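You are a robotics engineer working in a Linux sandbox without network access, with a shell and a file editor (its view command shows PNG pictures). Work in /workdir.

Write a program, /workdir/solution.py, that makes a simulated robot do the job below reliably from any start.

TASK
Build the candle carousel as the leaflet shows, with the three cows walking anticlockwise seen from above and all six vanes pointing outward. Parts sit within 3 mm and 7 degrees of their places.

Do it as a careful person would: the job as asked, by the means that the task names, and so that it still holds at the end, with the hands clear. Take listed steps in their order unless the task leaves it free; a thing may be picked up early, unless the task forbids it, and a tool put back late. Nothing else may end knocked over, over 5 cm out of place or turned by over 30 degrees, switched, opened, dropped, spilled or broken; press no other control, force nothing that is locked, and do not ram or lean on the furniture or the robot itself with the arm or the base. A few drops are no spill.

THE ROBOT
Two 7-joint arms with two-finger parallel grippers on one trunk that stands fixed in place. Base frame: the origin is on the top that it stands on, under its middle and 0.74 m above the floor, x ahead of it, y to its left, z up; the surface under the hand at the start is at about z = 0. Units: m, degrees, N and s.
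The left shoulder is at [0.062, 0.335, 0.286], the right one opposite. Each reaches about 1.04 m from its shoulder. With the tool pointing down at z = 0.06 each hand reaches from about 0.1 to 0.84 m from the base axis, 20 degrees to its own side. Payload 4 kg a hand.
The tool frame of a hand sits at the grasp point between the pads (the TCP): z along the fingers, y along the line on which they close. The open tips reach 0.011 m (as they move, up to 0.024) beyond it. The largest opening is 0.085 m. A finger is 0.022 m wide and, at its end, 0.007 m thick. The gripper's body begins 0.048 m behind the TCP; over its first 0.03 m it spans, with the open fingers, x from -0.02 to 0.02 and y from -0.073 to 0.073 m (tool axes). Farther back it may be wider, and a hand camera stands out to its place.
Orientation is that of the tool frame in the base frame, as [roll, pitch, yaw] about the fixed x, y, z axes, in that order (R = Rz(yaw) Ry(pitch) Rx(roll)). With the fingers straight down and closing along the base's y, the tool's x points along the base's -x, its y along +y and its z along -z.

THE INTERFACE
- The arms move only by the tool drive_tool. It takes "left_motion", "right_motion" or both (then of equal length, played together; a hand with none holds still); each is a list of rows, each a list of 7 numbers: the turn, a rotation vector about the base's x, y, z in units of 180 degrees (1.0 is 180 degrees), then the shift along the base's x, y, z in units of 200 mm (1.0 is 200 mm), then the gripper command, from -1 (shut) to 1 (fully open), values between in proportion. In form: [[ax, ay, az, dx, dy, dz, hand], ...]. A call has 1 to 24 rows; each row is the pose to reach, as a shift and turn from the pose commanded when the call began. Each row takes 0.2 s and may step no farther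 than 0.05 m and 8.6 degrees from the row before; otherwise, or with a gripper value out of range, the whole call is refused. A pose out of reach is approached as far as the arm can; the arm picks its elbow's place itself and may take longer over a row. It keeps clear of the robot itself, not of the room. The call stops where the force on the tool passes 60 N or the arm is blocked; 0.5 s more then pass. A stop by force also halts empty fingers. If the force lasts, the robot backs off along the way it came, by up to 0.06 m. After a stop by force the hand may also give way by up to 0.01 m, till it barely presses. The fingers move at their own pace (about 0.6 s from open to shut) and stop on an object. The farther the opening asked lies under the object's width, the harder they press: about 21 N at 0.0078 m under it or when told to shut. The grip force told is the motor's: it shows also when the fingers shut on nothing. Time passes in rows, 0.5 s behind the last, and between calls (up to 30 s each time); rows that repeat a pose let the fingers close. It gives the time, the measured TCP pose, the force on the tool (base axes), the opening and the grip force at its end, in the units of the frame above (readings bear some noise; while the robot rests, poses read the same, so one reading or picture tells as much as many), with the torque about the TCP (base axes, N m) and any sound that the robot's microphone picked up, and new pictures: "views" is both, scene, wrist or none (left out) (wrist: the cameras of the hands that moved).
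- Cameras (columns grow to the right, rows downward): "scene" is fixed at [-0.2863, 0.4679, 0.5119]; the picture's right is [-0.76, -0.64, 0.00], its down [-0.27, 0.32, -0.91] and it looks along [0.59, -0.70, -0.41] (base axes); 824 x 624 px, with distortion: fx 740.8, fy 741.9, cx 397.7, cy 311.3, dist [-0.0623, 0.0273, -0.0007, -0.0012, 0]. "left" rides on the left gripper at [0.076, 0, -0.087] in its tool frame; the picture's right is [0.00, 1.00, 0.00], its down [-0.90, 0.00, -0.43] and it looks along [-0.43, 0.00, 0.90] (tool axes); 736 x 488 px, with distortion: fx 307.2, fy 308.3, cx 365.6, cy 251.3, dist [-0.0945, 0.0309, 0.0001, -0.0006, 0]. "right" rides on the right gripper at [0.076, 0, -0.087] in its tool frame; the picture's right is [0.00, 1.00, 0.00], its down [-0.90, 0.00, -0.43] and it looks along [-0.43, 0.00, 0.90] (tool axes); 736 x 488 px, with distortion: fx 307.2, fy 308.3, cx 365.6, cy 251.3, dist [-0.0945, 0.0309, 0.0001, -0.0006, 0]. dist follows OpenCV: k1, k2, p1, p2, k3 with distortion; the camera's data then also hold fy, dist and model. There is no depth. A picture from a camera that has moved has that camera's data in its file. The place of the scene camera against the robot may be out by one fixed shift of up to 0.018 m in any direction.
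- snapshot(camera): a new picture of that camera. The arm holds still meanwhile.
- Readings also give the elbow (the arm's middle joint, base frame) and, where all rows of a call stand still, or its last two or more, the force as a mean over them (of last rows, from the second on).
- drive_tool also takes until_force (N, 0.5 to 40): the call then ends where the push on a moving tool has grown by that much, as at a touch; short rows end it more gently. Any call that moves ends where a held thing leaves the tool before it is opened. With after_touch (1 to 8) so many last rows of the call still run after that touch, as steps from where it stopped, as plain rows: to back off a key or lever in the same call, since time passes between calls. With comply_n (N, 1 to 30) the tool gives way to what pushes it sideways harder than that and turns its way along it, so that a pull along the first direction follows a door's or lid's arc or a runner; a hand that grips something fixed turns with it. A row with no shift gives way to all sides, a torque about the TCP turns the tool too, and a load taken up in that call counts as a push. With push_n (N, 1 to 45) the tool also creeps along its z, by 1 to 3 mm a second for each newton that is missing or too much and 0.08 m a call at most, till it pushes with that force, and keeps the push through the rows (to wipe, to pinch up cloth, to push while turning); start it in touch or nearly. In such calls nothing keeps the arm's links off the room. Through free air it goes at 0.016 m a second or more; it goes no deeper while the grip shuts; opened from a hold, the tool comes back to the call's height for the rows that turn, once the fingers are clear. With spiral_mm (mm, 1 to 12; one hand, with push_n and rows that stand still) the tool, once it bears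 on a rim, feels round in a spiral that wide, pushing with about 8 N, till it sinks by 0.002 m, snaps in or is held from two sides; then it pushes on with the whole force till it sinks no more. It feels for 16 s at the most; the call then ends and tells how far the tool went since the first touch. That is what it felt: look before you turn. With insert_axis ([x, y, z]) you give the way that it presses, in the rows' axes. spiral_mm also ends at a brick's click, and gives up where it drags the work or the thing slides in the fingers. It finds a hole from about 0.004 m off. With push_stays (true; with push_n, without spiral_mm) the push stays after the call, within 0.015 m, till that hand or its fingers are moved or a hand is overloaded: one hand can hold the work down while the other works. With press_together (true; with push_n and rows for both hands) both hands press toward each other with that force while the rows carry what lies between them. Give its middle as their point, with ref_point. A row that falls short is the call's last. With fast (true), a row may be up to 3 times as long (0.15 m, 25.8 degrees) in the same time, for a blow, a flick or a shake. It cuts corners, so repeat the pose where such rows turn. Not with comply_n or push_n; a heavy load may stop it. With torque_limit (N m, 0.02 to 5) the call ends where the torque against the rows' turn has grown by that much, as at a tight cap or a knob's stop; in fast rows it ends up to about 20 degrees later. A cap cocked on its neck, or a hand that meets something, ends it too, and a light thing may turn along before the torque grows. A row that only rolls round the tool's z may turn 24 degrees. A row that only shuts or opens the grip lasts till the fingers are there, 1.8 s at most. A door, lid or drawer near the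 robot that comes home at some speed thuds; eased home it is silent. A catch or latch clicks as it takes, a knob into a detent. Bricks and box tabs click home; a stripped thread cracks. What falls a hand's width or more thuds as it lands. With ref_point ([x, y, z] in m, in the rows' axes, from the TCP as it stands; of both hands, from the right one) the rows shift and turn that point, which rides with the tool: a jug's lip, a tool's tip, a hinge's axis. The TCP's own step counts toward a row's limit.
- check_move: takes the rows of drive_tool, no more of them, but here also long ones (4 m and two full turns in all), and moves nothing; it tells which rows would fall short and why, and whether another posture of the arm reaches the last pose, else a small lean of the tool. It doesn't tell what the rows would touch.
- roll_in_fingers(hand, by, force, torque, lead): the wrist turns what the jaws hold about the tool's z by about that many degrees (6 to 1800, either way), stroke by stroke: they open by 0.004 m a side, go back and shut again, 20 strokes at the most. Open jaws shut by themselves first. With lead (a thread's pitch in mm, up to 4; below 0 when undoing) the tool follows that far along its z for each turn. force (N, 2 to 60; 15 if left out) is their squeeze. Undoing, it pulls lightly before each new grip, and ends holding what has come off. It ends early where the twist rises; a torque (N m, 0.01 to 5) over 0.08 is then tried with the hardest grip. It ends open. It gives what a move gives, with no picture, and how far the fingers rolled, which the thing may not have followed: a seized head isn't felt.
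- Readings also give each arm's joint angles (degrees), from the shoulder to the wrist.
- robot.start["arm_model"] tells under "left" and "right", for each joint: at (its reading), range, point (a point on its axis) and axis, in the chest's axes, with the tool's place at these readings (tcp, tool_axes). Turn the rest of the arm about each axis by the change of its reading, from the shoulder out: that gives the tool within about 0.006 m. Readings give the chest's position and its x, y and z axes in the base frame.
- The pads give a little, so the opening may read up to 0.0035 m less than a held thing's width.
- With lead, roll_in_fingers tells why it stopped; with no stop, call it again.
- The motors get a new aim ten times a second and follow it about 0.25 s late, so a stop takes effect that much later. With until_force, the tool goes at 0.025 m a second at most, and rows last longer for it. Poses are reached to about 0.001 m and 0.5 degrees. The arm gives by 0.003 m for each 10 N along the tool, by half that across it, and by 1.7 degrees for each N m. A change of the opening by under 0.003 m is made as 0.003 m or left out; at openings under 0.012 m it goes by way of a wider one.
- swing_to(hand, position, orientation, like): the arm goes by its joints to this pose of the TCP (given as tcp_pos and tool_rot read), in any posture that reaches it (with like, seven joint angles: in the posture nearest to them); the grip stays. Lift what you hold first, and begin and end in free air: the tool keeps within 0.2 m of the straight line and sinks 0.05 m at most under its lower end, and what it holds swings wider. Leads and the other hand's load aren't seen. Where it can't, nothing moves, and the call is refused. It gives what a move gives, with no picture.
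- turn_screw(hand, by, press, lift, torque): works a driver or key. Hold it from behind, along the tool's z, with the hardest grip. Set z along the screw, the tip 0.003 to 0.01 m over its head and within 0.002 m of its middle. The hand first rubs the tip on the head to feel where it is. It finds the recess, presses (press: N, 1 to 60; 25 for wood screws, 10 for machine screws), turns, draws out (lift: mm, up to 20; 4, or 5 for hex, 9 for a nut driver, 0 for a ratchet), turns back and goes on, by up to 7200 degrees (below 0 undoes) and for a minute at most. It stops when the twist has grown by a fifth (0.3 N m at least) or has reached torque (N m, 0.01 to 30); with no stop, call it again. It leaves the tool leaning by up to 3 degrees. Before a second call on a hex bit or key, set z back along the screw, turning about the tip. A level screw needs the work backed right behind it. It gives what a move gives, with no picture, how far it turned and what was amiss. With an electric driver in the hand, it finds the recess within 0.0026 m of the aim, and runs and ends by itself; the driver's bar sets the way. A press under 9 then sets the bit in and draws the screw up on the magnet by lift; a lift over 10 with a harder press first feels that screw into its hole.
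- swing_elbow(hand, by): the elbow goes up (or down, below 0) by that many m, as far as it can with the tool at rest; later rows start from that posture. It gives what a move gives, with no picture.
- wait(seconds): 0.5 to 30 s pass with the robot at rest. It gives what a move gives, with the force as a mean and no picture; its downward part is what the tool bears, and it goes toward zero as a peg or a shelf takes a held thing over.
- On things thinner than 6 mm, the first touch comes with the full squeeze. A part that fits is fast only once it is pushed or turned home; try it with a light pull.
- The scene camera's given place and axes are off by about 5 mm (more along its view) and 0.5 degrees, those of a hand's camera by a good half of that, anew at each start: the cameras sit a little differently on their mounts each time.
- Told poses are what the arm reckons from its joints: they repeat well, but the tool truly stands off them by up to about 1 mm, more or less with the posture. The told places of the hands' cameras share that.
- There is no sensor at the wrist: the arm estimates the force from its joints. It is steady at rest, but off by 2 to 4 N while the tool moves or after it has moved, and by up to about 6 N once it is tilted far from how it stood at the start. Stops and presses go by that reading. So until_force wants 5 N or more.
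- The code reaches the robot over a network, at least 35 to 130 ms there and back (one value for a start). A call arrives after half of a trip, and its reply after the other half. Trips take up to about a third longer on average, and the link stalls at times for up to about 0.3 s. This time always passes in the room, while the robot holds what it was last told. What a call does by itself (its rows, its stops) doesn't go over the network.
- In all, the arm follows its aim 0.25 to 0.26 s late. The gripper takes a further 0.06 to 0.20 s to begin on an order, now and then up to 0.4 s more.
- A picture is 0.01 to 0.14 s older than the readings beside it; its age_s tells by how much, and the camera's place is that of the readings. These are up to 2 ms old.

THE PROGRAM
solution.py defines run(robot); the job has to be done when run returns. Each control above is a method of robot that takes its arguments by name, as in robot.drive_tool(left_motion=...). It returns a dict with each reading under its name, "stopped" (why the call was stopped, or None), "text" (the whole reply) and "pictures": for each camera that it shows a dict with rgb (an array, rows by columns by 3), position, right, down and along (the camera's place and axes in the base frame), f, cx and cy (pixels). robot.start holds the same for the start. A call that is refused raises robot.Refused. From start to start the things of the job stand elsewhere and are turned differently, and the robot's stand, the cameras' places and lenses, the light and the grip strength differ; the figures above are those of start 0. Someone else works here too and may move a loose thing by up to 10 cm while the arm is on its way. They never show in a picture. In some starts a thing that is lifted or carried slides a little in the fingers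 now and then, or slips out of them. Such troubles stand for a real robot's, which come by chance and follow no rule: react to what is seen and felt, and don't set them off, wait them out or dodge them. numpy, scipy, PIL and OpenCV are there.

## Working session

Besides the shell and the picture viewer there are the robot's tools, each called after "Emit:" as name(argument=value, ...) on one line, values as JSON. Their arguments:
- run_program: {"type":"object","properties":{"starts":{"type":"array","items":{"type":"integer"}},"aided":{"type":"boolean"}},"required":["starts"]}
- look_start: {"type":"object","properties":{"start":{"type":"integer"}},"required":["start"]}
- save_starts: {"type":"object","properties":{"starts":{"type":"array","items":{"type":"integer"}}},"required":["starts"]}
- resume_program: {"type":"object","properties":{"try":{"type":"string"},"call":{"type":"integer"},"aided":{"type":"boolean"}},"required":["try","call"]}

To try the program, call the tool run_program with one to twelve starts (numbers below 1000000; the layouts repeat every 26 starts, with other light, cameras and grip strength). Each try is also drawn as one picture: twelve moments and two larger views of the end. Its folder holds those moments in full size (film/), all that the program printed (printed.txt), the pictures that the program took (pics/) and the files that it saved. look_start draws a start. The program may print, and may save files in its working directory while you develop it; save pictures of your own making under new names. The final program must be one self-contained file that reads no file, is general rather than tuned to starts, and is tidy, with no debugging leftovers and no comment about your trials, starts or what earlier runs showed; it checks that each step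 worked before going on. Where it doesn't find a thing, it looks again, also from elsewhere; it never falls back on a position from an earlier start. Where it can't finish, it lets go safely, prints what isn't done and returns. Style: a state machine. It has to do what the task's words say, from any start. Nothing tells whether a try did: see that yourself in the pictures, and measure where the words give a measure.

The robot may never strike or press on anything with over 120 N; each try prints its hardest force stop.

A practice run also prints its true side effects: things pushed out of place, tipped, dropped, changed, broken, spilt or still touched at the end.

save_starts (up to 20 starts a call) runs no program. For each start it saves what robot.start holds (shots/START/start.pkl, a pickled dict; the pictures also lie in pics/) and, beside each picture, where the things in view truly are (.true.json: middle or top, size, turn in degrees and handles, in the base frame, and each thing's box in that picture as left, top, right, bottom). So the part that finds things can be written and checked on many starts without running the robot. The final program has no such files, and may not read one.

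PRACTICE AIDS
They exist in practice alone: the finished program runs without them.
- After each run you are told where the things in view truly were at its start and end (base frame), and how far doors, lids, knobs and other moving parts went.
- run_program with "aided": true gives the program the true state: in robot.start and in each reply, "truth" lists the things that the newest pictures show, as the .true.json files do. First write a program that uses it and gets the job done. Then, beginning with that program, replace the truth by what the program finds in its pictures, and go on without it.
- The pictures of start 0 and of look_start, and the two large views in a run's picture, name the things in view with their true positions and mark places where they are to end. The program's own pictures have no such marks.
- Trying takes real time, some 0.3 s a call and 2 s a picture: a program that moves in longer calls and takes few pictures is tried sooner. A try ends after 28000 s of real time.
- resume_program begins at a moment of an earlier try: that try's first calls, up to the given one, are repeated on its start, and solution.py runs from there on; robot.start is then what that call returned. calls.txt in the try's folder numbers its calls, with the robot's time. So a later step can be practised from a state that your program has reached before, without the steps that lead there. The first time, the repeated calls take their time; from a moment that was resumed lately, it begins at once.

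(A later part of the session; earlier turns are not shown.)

```bash
cd /workdir && cat src/e_vision.py src/f_colour.py
```

```text
# ------------------------------------------------------------------ pictures and edges

CANVAS = (792, 536)
CENTRE = np.array(CANVAS) / 2
GAMMA = 1.9


class Lens:
    """One hand camera: how to straighten its pictures, and how far off its told place it sits."""

    def __init__(self, picture):
        self.focal = float(picture["f"])
        given = np.array([[picture["f"], 0, picture["cx"]], [0, picture["fy"], picture["cy"]], [0, 0, 1.0]])
        wanted = np.array([[self.focal, 0, CENTRE[0]], [0, self.focal, CENTRE[1]], [0, 0, 1.0]])
        self.maps = cv2.initUndistortRectifyMap(given, np.array(picture["dist"], float), None, wanted, CANVAS, cv2.CV_32FC1)
        height, width = picture["rgb"].shape[:2]
        self.covered = (np.abs(self.maps[0] - width / 2) < width / 2 - 3) & (np.abs(self.maps[1] - height / 2) < height / 2 - 3)
        self.offset = np.eye(4)
        self.table_tone = np.zeros(3)


class View:
    """A straightened picture with the place it was taken from and the robot parts that block it."""

    def __init__(self, lens, picture, blocking):
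        self.lens = lens
        self.rgb = cv2.remap(np.ascontiguousarray(picture["rgb"]), *lens.maps, cv2.INTER_CUBIC, borderMode=cv2.BORDER_REPLICATE)
        self.told = frame(picture["along"], np.array(picture["right"], float), picture["position"])
        self.offset, self.tone_index = np.eye(4), None
        self.free = lens.covered.astype(np.uint8)
        corners = np.array(list(itertools.product((-1, 1), repeat=3)))
        for t, half, radius in zip(blocking.poses, blocking.halves, blocking.radii):
            self.paint(self.free, apply(t, corners * (half + radius)), 0)

    @property
    def pose(self):
        return self.told @ self.lens.offset @ self.offset

    def project(self, points):
        """Pixels and depths of points in the base frame."""
        seen = apply(inverse(self.pose), points)
        depth = np.maximum(seen[..., 2:], 1e-3)
        return seen[..., :2] * (self.lens.focal / depth) + CENTRE, seen[..., 2]

    def paint(self, image, points, value):
        """Fill the outline of a convex body."""
        pixels, depth = self.project(points)
        if (depth > 0.01).any():
            outline = cv2.convexHull(np.rint(8 * np.clip(pixels[depth > 0.01], -3000, 3000)).astype(np.int32))
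            cv2.fillConvexPoly(image, outline, value, shift=3)

    def faces(self, thing):
        """Whether some of a thing may be in the picture."""
        pixel, depth = self.project(apply(thing.place, thing.shape.middle))
        return depth > 0.04 and (np.abs(pixel - CENTRE) < CENTRE + thing.shape.radius * self.lens.focal / depth).all()

    def sees(self, pixels):
        return sample(self.free, pixels, cv2.INTER_NEAREST) > 0


def sample(image, pixels, how=cv2.INTER_LINEAR):
    """The picture's values at pixels of any array shape; zero outside it."""
    count = pixels[..., 0].size
    rows = np.zeros((-(-count // 256) or 1, 256, 2), "f4")
    rows.reshape(-1, 2)[:count] = pixels.reshape(-1, 2)
    return cv2.remap(image, rows, None, how).reshape(-1, *image.shape[2:])[:count].reshape(pixels.shape[:-1] + image.shape[2:])


class Edges:
    """Points on a thing's visible edges in one view, and the steps in brightness found across them."""

    def __init__(self, view, shape, place, others, reach, spacing=3.0):
        eye = view.pose[:3, 3]
        own_eye = apply(inverse(place), eye)
        pixel = norm(own_eye - shape.middle) / view.lens.focal
        edge, share = shape.outline(own_eye, pixel * max(spacing, shape.radius / pixel / 30))
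        a, b = shape.points[shape.edges[edge]].transpose(1, 0, 2)
        points = a + share[:, None] * (b - a)
        pixels, depth = view.project(apply(place, points))
        keep = np.flatnonzero(view.sees(pixels) & (depth > 0.03))
        keep = keep[~shape.hulls.hide(points[keep], own_eye, -0.05 * MM)]
        for other_shape, other_place in others:
            to_other = inverse(other_place) @ place
            middle = apply(inverse(to_other), other_shape.middle) - own_eye
            sight = points[keep] - own_eye
            share_of_way = np.clip(sight @ middle / (sight * sight).sum(1), 0, 1)
            near = np.flatnonzero(norm(sight * share_of_way[:, None] - middle) < other_shape.radius)
            if len(near):
                hidden = other_shape.hulls.hide(apply(to_other, points[keep[near]] + 1.5 * MM * unit(-sight[near])),
                                                apply(to_other, own_eye), 0.3 * MM)
                keep = np.delete(keep, near[hidden])
        self.edge, self.share, self.points, self.pixels = edge[keep], share[keep], points[keep], pixels[keep]
        along = unit(view.project(apply(place, self.points + MM * unit(b - a)[keep]))[0] - self.pixels)
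        self.normals = along[:, ::-1] * [1, -1]
        self.find_steps(view, along, reach)
        to_camera = inverse(view.pose) @ place
        seen = apply(to_camera, self.points)
        pull = np.column_stack([self.normals, -(self.normals * seen[:, :2]).sum(1) / seen[:, 2]]) * view.lens.focal / seen[:, 2:]
        self.by_camera = -np.hstack([np.cross(seen, pull), pull])
        pull = pull @ to_camera[:3, :3]
        self.by_thing = np.hstack([np.cross(self.points, pull), pull])

    def find_steps(self, view, along, reach):
        steps = np.arange(-reach - 2, reach + 2.1, 0.5)
        pixels = (self.pixels[:, None, None] + steps[:, None, None] * self.normals[:, None, None]
                  + np.array([-1.3, 0, 1.3])[:, None] * along[:, None, None])
        profile = sample(view.rgb, pixels).mean(2, dtype="f4") ** GAMMA
        size = norm(profile[:, 4:] + profile[:, 3:-1] - profile[:, 1:-3] - profile[:, :-4]) / 3
        before, peak, after = size[:, :-2], size[:, 1:-1], size[:, 2:]
        brightness = (profile[:, 3:-3].mean(2) + 30) ** (1 / GAMMA)
        contrast = peak / (GAMMA * brightness ** (GAMMA - 1)) / (1.6 + 0.02 * brightness)
        free = view.sees(pixels[:, 3:-3, 1])
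        self.strengths = ((peak > before) & (peak >= after) & free) * contrast ** 3 / (1 + contrast ** 3)
        self.offsets = steps[3:-3] + 0.25 * (before - after) / np.minimum(before + after - 2 * peak, -1e-6)

    def match(self, moved, blur):
        """Where the points are drawn to, and how firmly, if they have moved by so many pixels."""
        weights = self.strengths * np.exp(-0.5 * np.minimum(((self.offsets - moved[:, None]) / blur) ** 2, 50))
        total = weights.sum(1) + 1e-9
        return (weights * self.offsets).sum(1) / total, total / (total + 0.25)


class Belief:
    """How far a thing may be from a place: degrees about and metres along the given axes."""

    def __init__(self, place, turns, shifts, axes=None):
        self.place, self.axes = place, shift(place[:3, 3]) if axes is None else axes
        self.spread = np.r_[np.radians(turns) * np.ones(3), np.multiply(shifts, np.ones(3))]
        t = inverse(self.axes) @ place
        carry = np.block([[t[:3, :3], np.zeros((3, 3))], [np.cross(np.eye(3), t[:3, 3]) @ t[:3, :3], t[:3, :3]]])
        self.whiten = carry / self.spread[:, None]

    def miss(self, places):
        t = inverse(self.axes) @ places @ inverse(self.place) @ self.axes
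        return np.concatenate([rotation_vector(t), t[..., :3, 3]], -1) / self.spread

    def varied(self, places, spread, random):
        """The places, each moved at random along the axes as they ride with it."""
        axes = inverse(self.place) @ self.axes
        moves = twists(random.normal(size=(len(places), 6)) * np.minimum(spread, self.spread))
        level_axes = places @ axes
        level_axes[:, :3, :3] = self.axes[:3, :3]
        return level_axes @ moves @ np.linalg.inv(level_axes) @ places


POSTURE_ERROR = Belief(np.eye(4), 0.07, 0.4 * MM)
MOUNT_ERROR = Belief(np.eye(4), 0.4, 3 * MM)
ROUGH = ((8, 3.0), (5, 2.0), (3, 1.2), (2, 0.7), (2, 0.5))
FINE = ROUGH[2:]


def fit(things, beliefs, views, others=(), stages=FINE, loose_views=False, loose_lenses=False):
    """Move the things till their edges lie on those in the pictures; tells the share that found one."""
    lenses = list(dict.fromkeys(view.lens for view in views)) if loose_lenses else []
    cameras = (list(views) if loose_views else []) + lenses
    slots = {owner: slice(6 * i, 6 * i + 6) for i, owner in enumerate(list(things) + cameras)}
    for reach, blur in stages:
        base, lean = np.zeros((6 * len(slots),) * 2), np.zeros(6 * len(slots))
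        priors = [(thing, belief, thing.place) for thing, belief in zip(things, beliefs)]
        priors += [(camera, MOUNT_ERROR if camera in lenses else POSTURE_ERROR, camera.offset) for camera in cameras]
        for owner, belief, place in priors:
            base[slots[owner], slots[owner]] = belief.whiten.T @ belief.whiten
            lean[slots[owner]] = -belief.whiten.T @ belief.miss(place)
        found = []
        for thing, view in itertools.product(things, views):
            if view.faces(thing):
                edges = Edges(view, thing.shape, thing.place, [(t.shape, t.place) for t in (*things, *others) if t is not thing], reach)
                owners = [thing] + [camera for camera in (view, view.lens) if camera in slots]
                found.append((thing, edges, np.r_[tuple(slots[owner] for owner in owners)],
                              np.hstack([edges.by_thing] + [edges.by_camera] * (len(owners) - 1))))
        step = np.zeros(len(lean))
        for _ in range(4):
            normal, side = base.copy(), lean.copy()
            for _, edges, index, jacobian in found:
                wanted, weight = edges.match(jacobian @ step[index], blur)
                weighted = jacobian.T * (weight / (0.25 + blur ** 2))
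                normal[np.ix_(index, index)] += weighted @ jacobian
                side[index] += weighted @ wanted
            step = np.linalg.solve(normal, side)
        for thing in things:
            thing.place = thing.place @ twist(step[slots[thing]])
        for camera in cameras:
            camera.offset = camera.offset @ twist(step[slots[camera]])
    shares = []
    for thing in things:
        weights = np.concatenate([edges.match(jacobian @ step[index], 0.5)[1] for t, edges, index, jacobian in found if t is thing] + [[]])
        shares.append(weights.sum() / 0.8 / (len(weights) + 8))
    return shares


# ------------------------------------------------------------------ colours, and finding things by them

# Each paint as a few clouds of tones (see tones) relative to the table's: middle, and the root of the spread.
PAINTS = (
    (TOP, (-1.20, -0.100, 0.070), (0.600, 0.030, 0.070, -0.020, -0.024, 0.030)),
    (TOP, (-0.30, -0.068, 0.033), (0.200, 0.007, 0.032, -0.006, -0.009, 0.014)),
    (TOP, (-0.00, 0.004, -0.003), (0.158, 0.007, 0.024, -0.005, -0.006, 0.012)),
    (LIGHT, (-0.45, -0.411, 0.160), (0.300, 0.015, 0.053, -0.017, -0.012, 0.019)),
    (LIGHT, (0.16, -0.275, 0.092), (0.208, 0.032, 0.039, -0.015, -0.012, 0.014)),
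    (LIGHT, (0.41, -0.213, 0.051), (0.170, 0.011, 0.034, -0.015, -0.012, 0.018)),
    (DARK, (-1.04, -0.217, 0.298), (0.300, 0.016, 0.072, -0.006, -0.028, 0.026)),
    (DARK, (-0.43, -0.165, 0.242), (0.171, 0.026, 0.058, -0.020, -0.027, 0.019)),
    (DARK, (-0.21, -0.018, 0.144), (0.185, 0.045, 0.051, -0.038, -0.035, 0.019)),
    (BROWN, (-0.90, -0.321, 0.283), (0.242, 0.002, 0.048, -0.013, -0.008, 0.023)),
    (BROWN, (-0.23, -0.225, 0.197), (0.179, 0.030, 0.051, -0.017, -0.018, 0.014)),
    (RED, (-1.32, -0.112, 1.178), (0.329, 0.008, 0.078, 0.010, -0.043, 0.147)),
    (RED, (-0.30, 0.110, 0.666), (0.314, 0.035, 0.034, -0.157, -0.063, 0.094)),
    (HIDE, (-0.85, -0.348, 0.481), (0.395, 0.100, 0.082, -0.100, -0.056, 0.053)),
    (HIDE, (-0.34, -0.242, 0.399), (0.273, 0.095, 0.080, -0.059, -0.040, 0.023)),
    (GREEN, (-1.49, -0.394, -0.249), (0.391, -0.072, 0.129, -0.049, 0.047, 0.149)),
    (GREEN, (-0.54, -0.414, -0.419), (0.275, 0.037, 0.098, -0.003, 0.084, 0.079)),
    (WHITE, (-0.17, 0.001, 0.047), (0.191, 0.017, 0.040, -0.020, -0.007, 0.034)),
    (WHITE, (0.39, 0.100, -0.061), (0.258, 0.015, 0.024, -0.028, -0.006, 0.024)),
)
TONE_LOW, TONE_STEP, TONE_COUNT = np.array([-3, -1, -0.9], "f4"), np.array([0.1, 0.016, 0.016], "f4"), (42, 88, 160)


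def tones(rgb):
    """Lightness, blueness and redness on a logarithmic scale."""
    logs = np.log(np.asarray(rgb, "f4") + 6)
    return np.stack([logs[..., 1], logs[..., 2] - logs[..., 1], logs[..., 0] - logs[..., 1]], -1)


@functools.cache
def tone_table():
    """For each paint and tone, from -1 (surely not this paint) to 1 (surely it)."""
    grid = TONE_LOW + TONE_STEP * np.indices(TONE_COUNT, "f4").reshape(3, -1).T
    density = np.zeros((8, len(grid)), "f4")
    for paint, middle, numbers in PAINTS:
        root = np.zeros((3, 3), "f4")
        root[np.tril_indices(3)] = numbers
        off = (grid - np.array(middle, "f4")) @ np.linalg.inv(root).T
        density[paint] += (1 + (off * off).sum(1) / 8) ** -5.5 / np.linalg.det(root)
    return (2 * density / (density.sum(0) + 0.3) - 1).astype("f2")


def evidence(view, paints, known=(), low=(0, 0), high=CANVAS, above=1.0):
    """How far each pixel of a window speaks for each paint. Known things explain their own pixels,
    and those that reach over the given height may hide what is looked for."""
    window = slice(low[1], high[1]), slice(low[0], high[0])
    if view.tone_index is None:
        tone = tones(cv2.GaussianBlur(view.rgb.astype("f4"), (0, 0), 0.8)) - view.lens.table_tone.astype("f4")
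        cell = np.rint((tone - TONE_LOW) / TONE_STEP).astype(np.int32)
        view.tone_index = np.ravel_multi_index(cell.transpose(2, 0, 1), TONE_COUNT, mode="clip").astype(np.int32)
    maps = np.array([tone_table()[paint][view.tone_index[window]] for paint in paints], "f4")
    explained, hidden = np.zeros((2, *view.free.shape), np.uint8)
    for thing in known:
        if view.faces(thing):
            for paint, points in zip(thing.shape.colours, thing.shape.pieces):
                points = apply(thing.place, points)
                for mask, applies in ((explained, paint in paints), (hidden, points[:, 2].max() > above)):
                    if applies:
                        view.paint(mask, points, 1)
    explained = cv2.dilate(explained[window], np.ones((4, 4))) > 0
    maps = np.where(explained, np.minimum(maps, 0), maps)
    return np.where(hidden[window] > 0, np.maximum(maps, -0.25), maps) * view.free[window]


def table_tone(views):
    """The commonest tone in the middle of the work top, as one camera sees it."""
    points = np.stack(np.meshgrid(np.arange(0.08, 0.5, 0.006), np.arange(-0.35, 0.3, 0.006), [0.0]), -1).reshape(-1, 3)
    found = []
    for view in views:
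        pixels = view.project(points)[0]
        found.append(tones(sample(view.rgb, pixels[view.sees(pixels)])))
    found = np.vstack(found)
    tone = np.median(found, 0)
    for radius in (0.1, 0.06, 0.04, 0.03, 0.03, 0.03):
        tone = np.median(found[norm((found - tone) * [0.1, 1, 1]) < radius], 0)
    return tone


class Judge:
    """Scores places of a shape by how much of its paint it covers in some views, and how little else."""

    def __init__(self, shape, views, known, centre, reach):
        points, normals, self.areas, colours, self.shown = shape.patches
        self.middle, self.normals = shape.middle, normals.T.astype("f4")
        self.points = np.vstack([points.T, np.ones(len(points))]).astype("f4")
        paints, self.layers = np.unique(colours, return_inverse=True)
        self.windows = []
        for view in views:
            pixel, depth = view.project(centre)
            half = reach * view.lens.focal / max(depth - reach, 0.03) * (1 + 0.3 * norm(pixel - CENTRE) / view.lens.focal)
            low, high = (np.clip(pixel + sign * half, 0, CANVAS).astype(int) for sign in (-1, 1))
            if depth > 0.04 and (high - low).min() > 8:
                maps = np.pad(evidence(view, list(paints), known, low, high, centre[2] + 4 * MM), ((0, 0), (2, 2), (2, 2)))
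                lens = np.array([[view.lens.focal, 0, CENTRE[0] - low[0] + 2], [0, view.lens.focal, CENTRE[1] - low[1] + 2], [0, 0, 1]])
                self.windows.append((view.pose[:3, 3], lens @ inverse(view.pose)[:3], depth, maps, view.lens.focal))
        self.blurred = []

    def focus(self, blur):
        self.blurred = [np.vstack([cv2.GaussianBlur(layer, (0, 0), max(blur * focal / depth, 0.5)) for layer in maps])
                        for _, _, depth, maps, focal in self.windows]

    def __call__(self, places):
        """The area in square metres that fits less the area that does not, and the area that is in sight."""
        score, sighted = np.zeros((2, len(places)))
        for (eye, projection, depth, maps, _), image in zip(self.windows, self.blurred):
            sight = unit(np.einsum("nji,nj->ni", places[:, :3, :3], eye - places[:, :3, 3]) - self.middle)
            weights = np.maximum(sight.astype("f4") @ self.normals, 0) * self.shown[np.rint(3 * sight + 3).astype(int) @ [49, 7, 1]]
            u, v, w = ((projection @ places).transpose(1, 0, 2).reshape(-1, 4).astype("f4") @ self.points).reshape(3, len(places), -1)
            w = 1 / np.maximum(w, 0.02)
            rows = np.clip(v * w, 0, maps.shape[1] - 1) + (self.layers * maps.shape[1]).astype("f4")
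            found = cv2.remap(image, u * w, rows, cv2.INTER_LINEAR)
            weights *= w * w
            score += (weights * found) @ self.areas * depth ** 2
            sighted += (weights * (np.abs(found) > 0.02)) @ self.areas * depth ** 2
        return score, sighted


def distinct(kind, places, count, apart=0.004):
    """The first places that differ from those before them."""
    marks = kind.shape.middle + kind.shape.radius * 0.6 * np.array([Z, -Z, X, Y][:4 if kind.symmetry == 1 else 2])
    spots = np.einsum("nij,kj->nki", places[:, :3, :3], marks) + places[:, None, :3, 3]
    chosen, free = [], np.ones(len(places), bool)
    while free.any() and len(chosen) < count:
        chosen.append(np.argmax(free))
        free &= norm(spots - spots[chosen[-1]]).max(1) > apart
    return chosen


def search(kind, belief, judge, tries):
    """The places that the colours speak for most, found by narrowing down a random crowd."""
    random = np.random.default_rng(1)
    points = kind.shape.points[ConvexHull(kind.shape.points).vertices]

    def rated(places):
        places[:, 2, 3] -= np.minimum((places[:, 2, :3] @ points.T).min(1) + places[:, 2, 3] + MM, 0)
        return judge(places)[0] - 2e-6 * len(judge.windows) * (belief.miss(places) ** 2).sum(1)

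    places = belief.varied(np.tile(belief.place, (tries, 1, 1)), 9, random)
    places[0] = belief.place
    for share, children, step in ((1 / 12, 8, 4), (1 / 24, 10, 3), (1 / 50, 14, 2.2), (1 / 100, 20, 1.6), (0, 30, 1.1), (0, 30, 0.7), (0, 30, 0.5)):
        judge.focus(step * 0.6 * MM)
        places = places[np.argsort(-rated(places))[:tries // 4]]
        places = places[distinct(kind, places, max(round(tries * share), 4), 0.005)]
        spread = np.repeat([step * MM / (0.45 * kind.shape.radius), step * MM], 3)
        for _ in range(2):
            brood = belief.varied(np.repeat(places, children, 0), spread * 0.8, random)
            brood[::children] = places
            best = rated(brood).reshape(-1, children).argmax(1)
            places = brood[best + children * np.arange(len(places))]
    scores = rated(places)
    order = np.argsort(-scores)
    return places[order][scores[order] >= scores.max() - 0.2 * abs(scores.max())]


def recognise(kind, belief, views, known, tries=600):
    """The thing at its best place within the belief, with how well its colours and its edges fit there."""
    centre = apply(belief.place, kind.shape.middle)
    judge = Judge(kind.shape, views, known, centre, kind.shape.radius + 2.5 * belief.spread[3:].max() + 0.005)
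    options = []
    places = list(search(kind, belief, judge, tries)) if judge.windows else []
    if belief.spread[:3].min() > 0.6:
        places += [place @ twin for place in places[:2] for twin in kind.twins]
    for place in places:
        thing = Thing(kind, place)
        near = Belief(place, 6, 3 * MM, shift(thing.middle)) if belief.spread[:3].max() > 0.6 else belief
        thing.support = fit([thing], [near], views, known, ROUGH[1:])[0]
        (score,), (sighted,) = judge(thing.place[None])
        thing.score, thing.cover = score, score / (sighted + 2e-5)
        options.append(thing)
    most = max([abs(thing.score) for thing in options] + [1e-9])
    return max(options, key=lambda thing: 0.6 * thing.score / most + thing.support, default=None)
```

```bash
cd /workdir && cat src/f_find.py src/g_kinematics.py
```

```text
# ------------------------------------------------------------------ finding things anywhere on the work top

CELL = 0.003
GRID = np.stack(np.meshgrid(np.arange(0, 0.69, CELL), np.arange(-0.63, 0.63, CELL), [0.0], indexing="ij"), -1)[:, :, 0]


def chart(views, paints, heights, known=()):
    """What the views say together for any of these paints, on level planes over the work top."""
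    total, weight = np.zeros((2, len(heights), *GRID.shape[:2]), "f4")
    for view in views:
        found = evidence(view, paints, known, above=min(heights) + 6 * MM).max(0)
        for k, z in enumerate(heights):
            pixels, depth = view.project(GRID + z * Z)
            way = view.pose[:3, 3] - z * Z - GRID
            share = way[..., 2] ** 2 / (way * way).sum(-1) * view.sees(pixels) * (depth > 0.05)
            total[k] += share * sample(found, pixels)
            weight[k] += share
    return total / (weight + 0.15)


def footprint(bodies, place, origin, size):
    """The cells of a chart that these convex bodies stand over."""
    cells = np.zeros(size, np.uint8)
    for points in bodies:
        corners = (apply(place, points)[:, 1::-1] - origin[1::-1]) / CELL
        cv2.fillConvexPoly(cells, cv2.convexHull(np.rint(16 * corners).astype(np.int32)), 1, shift=4)
    return cells


def peaks(scores, count, apart):
    """The highest cells of a stack of charts, no two of them near each other."""
    best, layers = scores.max(0), scores.argmax(0)
    for _ in range(count):
        cell = np.unravel_index(best.argmax(), best.shape)
        yield best[cell], layers[cell], GRID[cell]
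        best = np.where(norm(GRID - GRID[cell]) < apart, -9, best)


def stamped(bodies, ground, headings, count=3, allowed=True):
    """The level places where the bodies' footprint lies best on a chart, with a rim that does not."""
    half = int(max(norm(points[:, :2]).max() for points in bodies) / CELL) + 5
    scores = []
    for degrees in headings:
        inside = footprint(bodies, turn(Z, degrees), np.full(3, -half * CELL), (2 * half + 1,) * 2).astype("f4")
        rim = cv2.dilate(inside, np.ones((7, 7))) - inside
        stamp = (inside - 0.7 * rim) / (inside.sum() + 0.7 * rim.sum())
        scores.append(cv2.filter2D(ground, -1, stamp, borderType=cv2.BORDER_CONSTANT))
    return [(score, upright(point, headings[k])) for score, k, point in peaks(np.where(allowed, scores, -9), count, 0.015)]


def taken(known):
    cells = np.zeros(GRID.shape[:2], bool)
    for thing in known:
        if thing.shape.colours[0] in (DARK, BROWN, WHITE):
            cells |= footprint(thing.shape.pieces, thing.place, GRID[0, 0], cells.shape) > 0
    return cells


def find_wall(views):
    """The y of the wall on the right: a little before the work top's colour ends, as the wall's foot is shaded."""
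    change = (chart(views, [WHITE], [0])[0] - chart(views, [TOP], [0])[0])[int(0.12 / CELL):int(0.42 / CELL)].mean(0)
    step = np.convolve(change, [-1] * 8 + [1] * 8, "same")
    ys = GRID[0, :, 1]
    return ys[np.where((ys > ys[8]) & (ys < -0.3), step, -99).argmax()] + 7 * MM


def find_leaflets(views):
    """The carousel's leaflet, and the one to its left, of which the near end is in sight."""
    ground = (chart(views, [WHITE], [0])[0] - chart(views, [TOP], [0])[0]) / 2
    headings = np.arange(-6, 6.1)
    first = stamped([cuboid(0, 24, -210, 210, 0, 1)], ground, headings, 1)[0][1]
    beside = (GRID[..., 1] > first[1, 3] + 0.24) & (np.abs(GRID[..., 0] - first[0, 3]) < 0.06)
    end = stamped([cuboid(0, 24, 0, 120, 0, 1)], ground, headings, 1, beside)[0][1]
    return [Thing(LEAFLET, first), Thing(LEAFLET, end @ shift(0.21 * Y))]


def find_flat(kind, views, known):
    """A wooden thing that stands level on the work top."""
    top = [kind.shape.points[:, 2].max()]
    if kind is PANE_RACK:
        ground, allowed = -chart(views, [TOP], [0.01])[0], np.abs(GRID[..., 1] - 0.34) < 0.11
    else:
        own = [BROWN, LIGHT] if kind is FRAME else kind.shape.colours[:1]
        wood = (chart(views, own + [DARK, BROWN], top, known)[0] + chart(views, own, top, known)[0]) / 2
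        ground, allowed = np.maximum(wood, chart(views, [LIGHT, RED, HIDE], top)[0] / 2 - 0.4), True
    headings = [0] if kind in (BASE, PANE_RACK) else np.arange(0, 360 / kind.symmetry, 3)
    options = []
    for score, place in stamped(kind.shape.pieces, np.where(taken(known), -1, ground), headings, 1 if kind is BASE else 3, allowed):
        thing = Thing(kind, place)
        if kind is BASE:
            fit([thing], [standing(thing.place, 0.01, 4 * MM)], views, known, ROUGH[:2])
            find_turn(thing, views, known)
        thing.support = fit([thing], [standing(thing.place, 3, 4 * MM)], views, known, ROUGH)[0]
        thing.cover = 1.5 * score
        options.append(thing)
    return max(options, key=merit)


def find_turn(thing, views, known):
    """Turn a nearly round thing about its axis till its holes lie on those in the pictures."""
    views = nearest_views(views, thing.middle, 4)
    options = [Thing(thing.kind, thing.place @ turn(Z, degrees)) for degrees in np.arange(0, 360 / thing.kind.symmetry, 5)]
    thing.place = max(options, key=lambda t: fit([t], [Belief(t.place, (0.01, 0.01, 3), 0.5 * MM, t.place)], views, known, FINE[:2])[0]).place


def standing(place, degrees, metres):
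    """The belief in a thing that can only slide and turn on what it stands on."""
    return Belief(place, (0.05, 0.05, degrees), (metres, metres, 0.1 * MM))


def anyhow(kind, point, metres):
    """The belief in a thing that lies in any way with its middle near a point."""
    return Belief(shift(point - kind.shape.middle), 120, metres, shift(point))


def nearest_views(views, point, count):
    views = [view for view in views if view.sees(view.project(point[None])[0])[0] and view.project(point)[1] > 0.05]
    return sorted(views, key=lambda view: norm(view.pose[:3, 3] - point))[:count]


def seeds(kind, views, known, heights, count, upright_only=False):
    """Points where unexplained paint of this kind is thickest."""
    size = 0.02 if kind is PLATTER else 0.004
    volume = chart(views, [HIDE, GREEN] if kind is COW else kind.shape.colours[:1], heights, known)
    volume = ndimage.gaussian_filter(volume.mean(0, keepdims=True) if upright_only else volume, (0, size / CELL, size / CELL))
    volume[:, taken(thing for thing in known if thing.kind is LEAFLET)] = -1
    volume[:, GRID[..., 1] > min([thing.place[1, 3] - 0.04 for thing in known if thing.kind is PANE_RACK] + [1])] = -1
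    return [point + heights[k] * Z for score, k, point in peaks(volume, count, 0.025) if score > -0.6]


def hunches(kind, views, known):
    """Beliefs to try for a loose part: first as it usually stands, then lying in any way, at last high up."""
    if kind in (PILLAR, CANDLE):
        heights = TRAY_TOP * MM + kind.shape.points[:, 2].max() * np.array([0.15, 0.4, 0.65, 0.9])
        for point in seeds(kind, views, known, heights, 3, True):
            yield Belief(shift((*point[:2], TRAY_TOP * MM)), (0.15, 0.15, 0.01), (3 * MM, 3 * MM, 0.2 * MM)), 100
    if kind is PLATTER:
        for point in seeds(kind, views, known, [0.02, 0.03, 0.04], 2):
            yield Belief(shift((*point[:2], 0.022)), (13, 13, 0.01), 6 * MM), 3000
            yield Belief(shift((*point[:2], 0.02)), (16, 16, 0.01), 5 * MM), 8000
            yield Belief(shift(point), 120, 10 * MM), 6000
        return
    for heights, count in (((0.006, 0.018, 0.03, 0.045), 4), (np.arange(0.06, 0.2, 0.015), 2)):
        for point in seeds(kind, views, known, heights, count):
            yield anyhow(kind, point, 0.3 * kind.shape.radius), 3000


def convincing(thing):
    return thing is not None and thing.support > (0.7 if thing.kind is PLATTER else 0.55) and merit(thing) > 0


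def merit(thing):
    return -9 if thing is None else thing.cover + thing.support - {COW: 1.0, CANDLE: 1.1, CROSSBAR: 1.1}.get(thing.kind, 1.3)


def polish(thing, belief, views, known, tries=12):
    """Fit the edges from several starts, since edges that run side by side can hold a fit at a wrong place."""
    options = []
    for place in [thing.place, *belief.varied(np.tile(thing.place, (tries, 1, 1)), 9, np.random.default_rng(0))]:
        options.append(Thing(thing.kind, place))
        options[-1].support = fit(options[-1:], [belief], views, known, ROUGH if len(options) > 1 else FINE)[0]
        if options[-1].support > 0.8:
            break
    best = max(options, key=lambda option: option.support)
    thing.place, thing.support = best.place, best.support


def find_loose(kind, views, known):
    """One more part of this kind, or None."""
    best = None
    for belief, tries in hunches(kind, views, known):
        thing = recognise(kind, belief, nearest_views(views, apply(belief.place, kind.shape.middle), 6), known, tries)
        if thing and kind is PLATTER:
            find_turn(thing, views, known)
            polish(thing, Belief(thing.place, 2, 2.5 * MM), views, known)
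        best = max(best, thing, key=merit)
        if convincing(best):
            return best
    return best if merit(best) > -0.3 else None


CALIBRATION = ((16, 7), (12, 5), (8, 4), (6, 3), (4, 2))


def calibrate(things, views, known, stages):
    """Fit things and cameras together, which tells how the cameras sit on the hands."""
    beliefs = [standing(thing.place, 3, 3 * MM) if thing.shape.colours[0] in (DARK, BROWN) else Belief(thing.place, 0.2 if not thing.kind.symmetry else 3, MM)
               for thing in things]
    others = [thing for thing in known if thing not in things and thing.kind is not LEAFLET]
    fit(things, beliefs, views, others, stages, loose_lenses=True)
    return fit(things, beliefs, views, others, FINE, True, True)


# ------------------------------------------------------------------ kinematics

def spin(axis, angles):
    """Rotation matrices about one axis for many angles."""
    k = np.cross(np.eye(3), axis)
    a = np.asarray(angles)[..., None, None]
    return np.eye(3) + np.sin(a) * k + (1 - np.cos(a)) * (k @ k)


class Kinematics:
    """One arm, with joint angles in radians and poses in the base frame."""

    def __init__(self, model, chest):
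        self.limits = np.radians(model["range"])
        self.points = apply(chest, model["point"])
        self.axes = unit(np.array(model["axis"]) @ chest[:3, :3].T)
        self.tool = chest @ frame(model["tool_axes"][2], np.array(model["tool_axes"][0]), model["tcp"])
        links, tools = self.forward(-np.radians(model["at"])[None])
        self.points = np.array([apply(t, p) for t, p in zip(links[0], self.points)])
        self.axes = np.array([t[:3, :3] @ a for t, a in zip(links[0], self.axes)])
        self.tool = tools[0]
        self.shoulder = self.points[1]
        self.upper = norm(self.points[3] - self.points[1])
        self.fore = norm(self.points[5] - self.points[3])
        self.hand = norm(self.tool[:3, 3] - self.points[5])
        self.senses = np.sign(self.axes.sum(1))

    def forward(self, q):
        """How each link has moved from the stretched-up posture, and the tool's pose."""
        steps = np.zeros((len(q), 7, 4, 4))
        steps[..., 3, 3] = 1
        for j in range(7):
            r = spin(self.axes[j], q[:, j])
            steps[:, j, :3, :3] = r
            steps[:, j, :3, 3] = self.points[j] - r @ self.points[j]
            if j:
                steps[:, j] = steps[:, j - 1] @ steps[:, j]
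        return steps, steps[:, 6] @ self.tool

    def tool_at(self, q):
        return self.forward(np.asarray(q)[None])[1][0]

    def room(self, q):
        """How far the joints are from their limits at the least."""
        return np.minimum(q - self.limits[:, 0], self.limits[:, 1] - q).min(-1)

    def guesses(self, target, swivels):
        """Closed-form postures that leave out the small sideways offsets of the links."""
        reach = target[:3, 3] - self.hand * target[:3, 2] - self.shoulder
        d = norm(reach)
        bend = (d * d - self.upper ** 2 - self.fore ** 2) / (2 * self.upper * self.fore)
        if abs(bend) >= 1:
            return np.zeros((0, 7))
        u = reach / d
        v = unit(Z - u * u[2])
        along = (d * d + self.upper ** 2 - self.fore ** 2) / (2 * d)
        a = np.radians(swivels)[:, None]
        elbow = along * u + math.sqrt(self.upper ** 2 - along ** 2) * (np.cos(a) * v + np.sin(a) * np.cross(u, v))
        q = np.zeros((len(elbow), 7))
        q[:, 0] = np.arctan2(elbow[:, 1], elbow[:, 0])
        q[:, 1] = np.arccos(np.clip(elbow[:, 2] / self.upper, -1, 1))
        r = spin(Z, q[:, 0]) @ spin(Y, q[:, 1])
        fore = np.einsum("nji,nj->ni", r, reach - elbow)
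        q[:, 2] = np.arctan2(fore[:, 1], fore[:, 0])
        q[:, 3] = math.acos(bend)
        r = r @ spin(Z, q[:, 2]) @ spin(Y, q[:, 3])
        wrist = r.transpose(0, 2, 1) @ target[:3, :3] @ self.tool[:3, :3].T
        q[:, 4] = np.arctan2(wrist[:, 1, 2], wrist[:, 0, 2])
        q[:, 5] = np.arccos(np.clip(wrist[:, 2, 2], -1, 1))
        q[:, 6] = np.arctan2(wrist[:, 2, 1], -wrist[:, 2, 0])
        q = np.vstack([q, q * [1, -1, 1, 1, 1, 1, 1] + [np.pi, 0, np.pi, 0, 0, 0, 0]])
        q = np.vstack([q, q * [1, 1, 1, 1, 1, -1, 1] + [0, 0, 0, 0, np.pi, 0, np.pi]])
        return wrapped(q * self.senses, 2 * np.pi)

    def solve(self, target, q, rounds=4):
        """Bring each posture to the target by least joint motion; also tells which got there."""
        q = np.array(q, float)
        for k in range(rounds + 1):
            links, tools = self.forward(q)
            miss = np.hstack([0.3 * rotation_vector(target[..., :3, :3] @ tools[:, :3, :3].transpose(0, 2, 1)),
                              target[..., :3, 3] - tools[:, :3, 3]])
            if k == rounds or np.abs(miss).max() < 2e-5:
                break
            axes = np.einsum("njab,jb->nja", links[..., :3, :3], self.axes)
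            points = np.einsum("njab,jb->nja", links[..., :3, :3], self.points) + links[..., :3, 3]
            jacobian = np.concatenate([0.3 * axes, np.cross(axes, tools[:, None, :3, 3] - points)], 2)
            gram = jacobian.transpose(0, 2, 1) @ jacobian + 1e-5 * np.eye(6)
            q += np.clip((jacobian @ np.linalg.solve(gram, miss[..., None]))[..., 0], -0.4, 0.4)
        return q, norm(miss) < 5e-4
```

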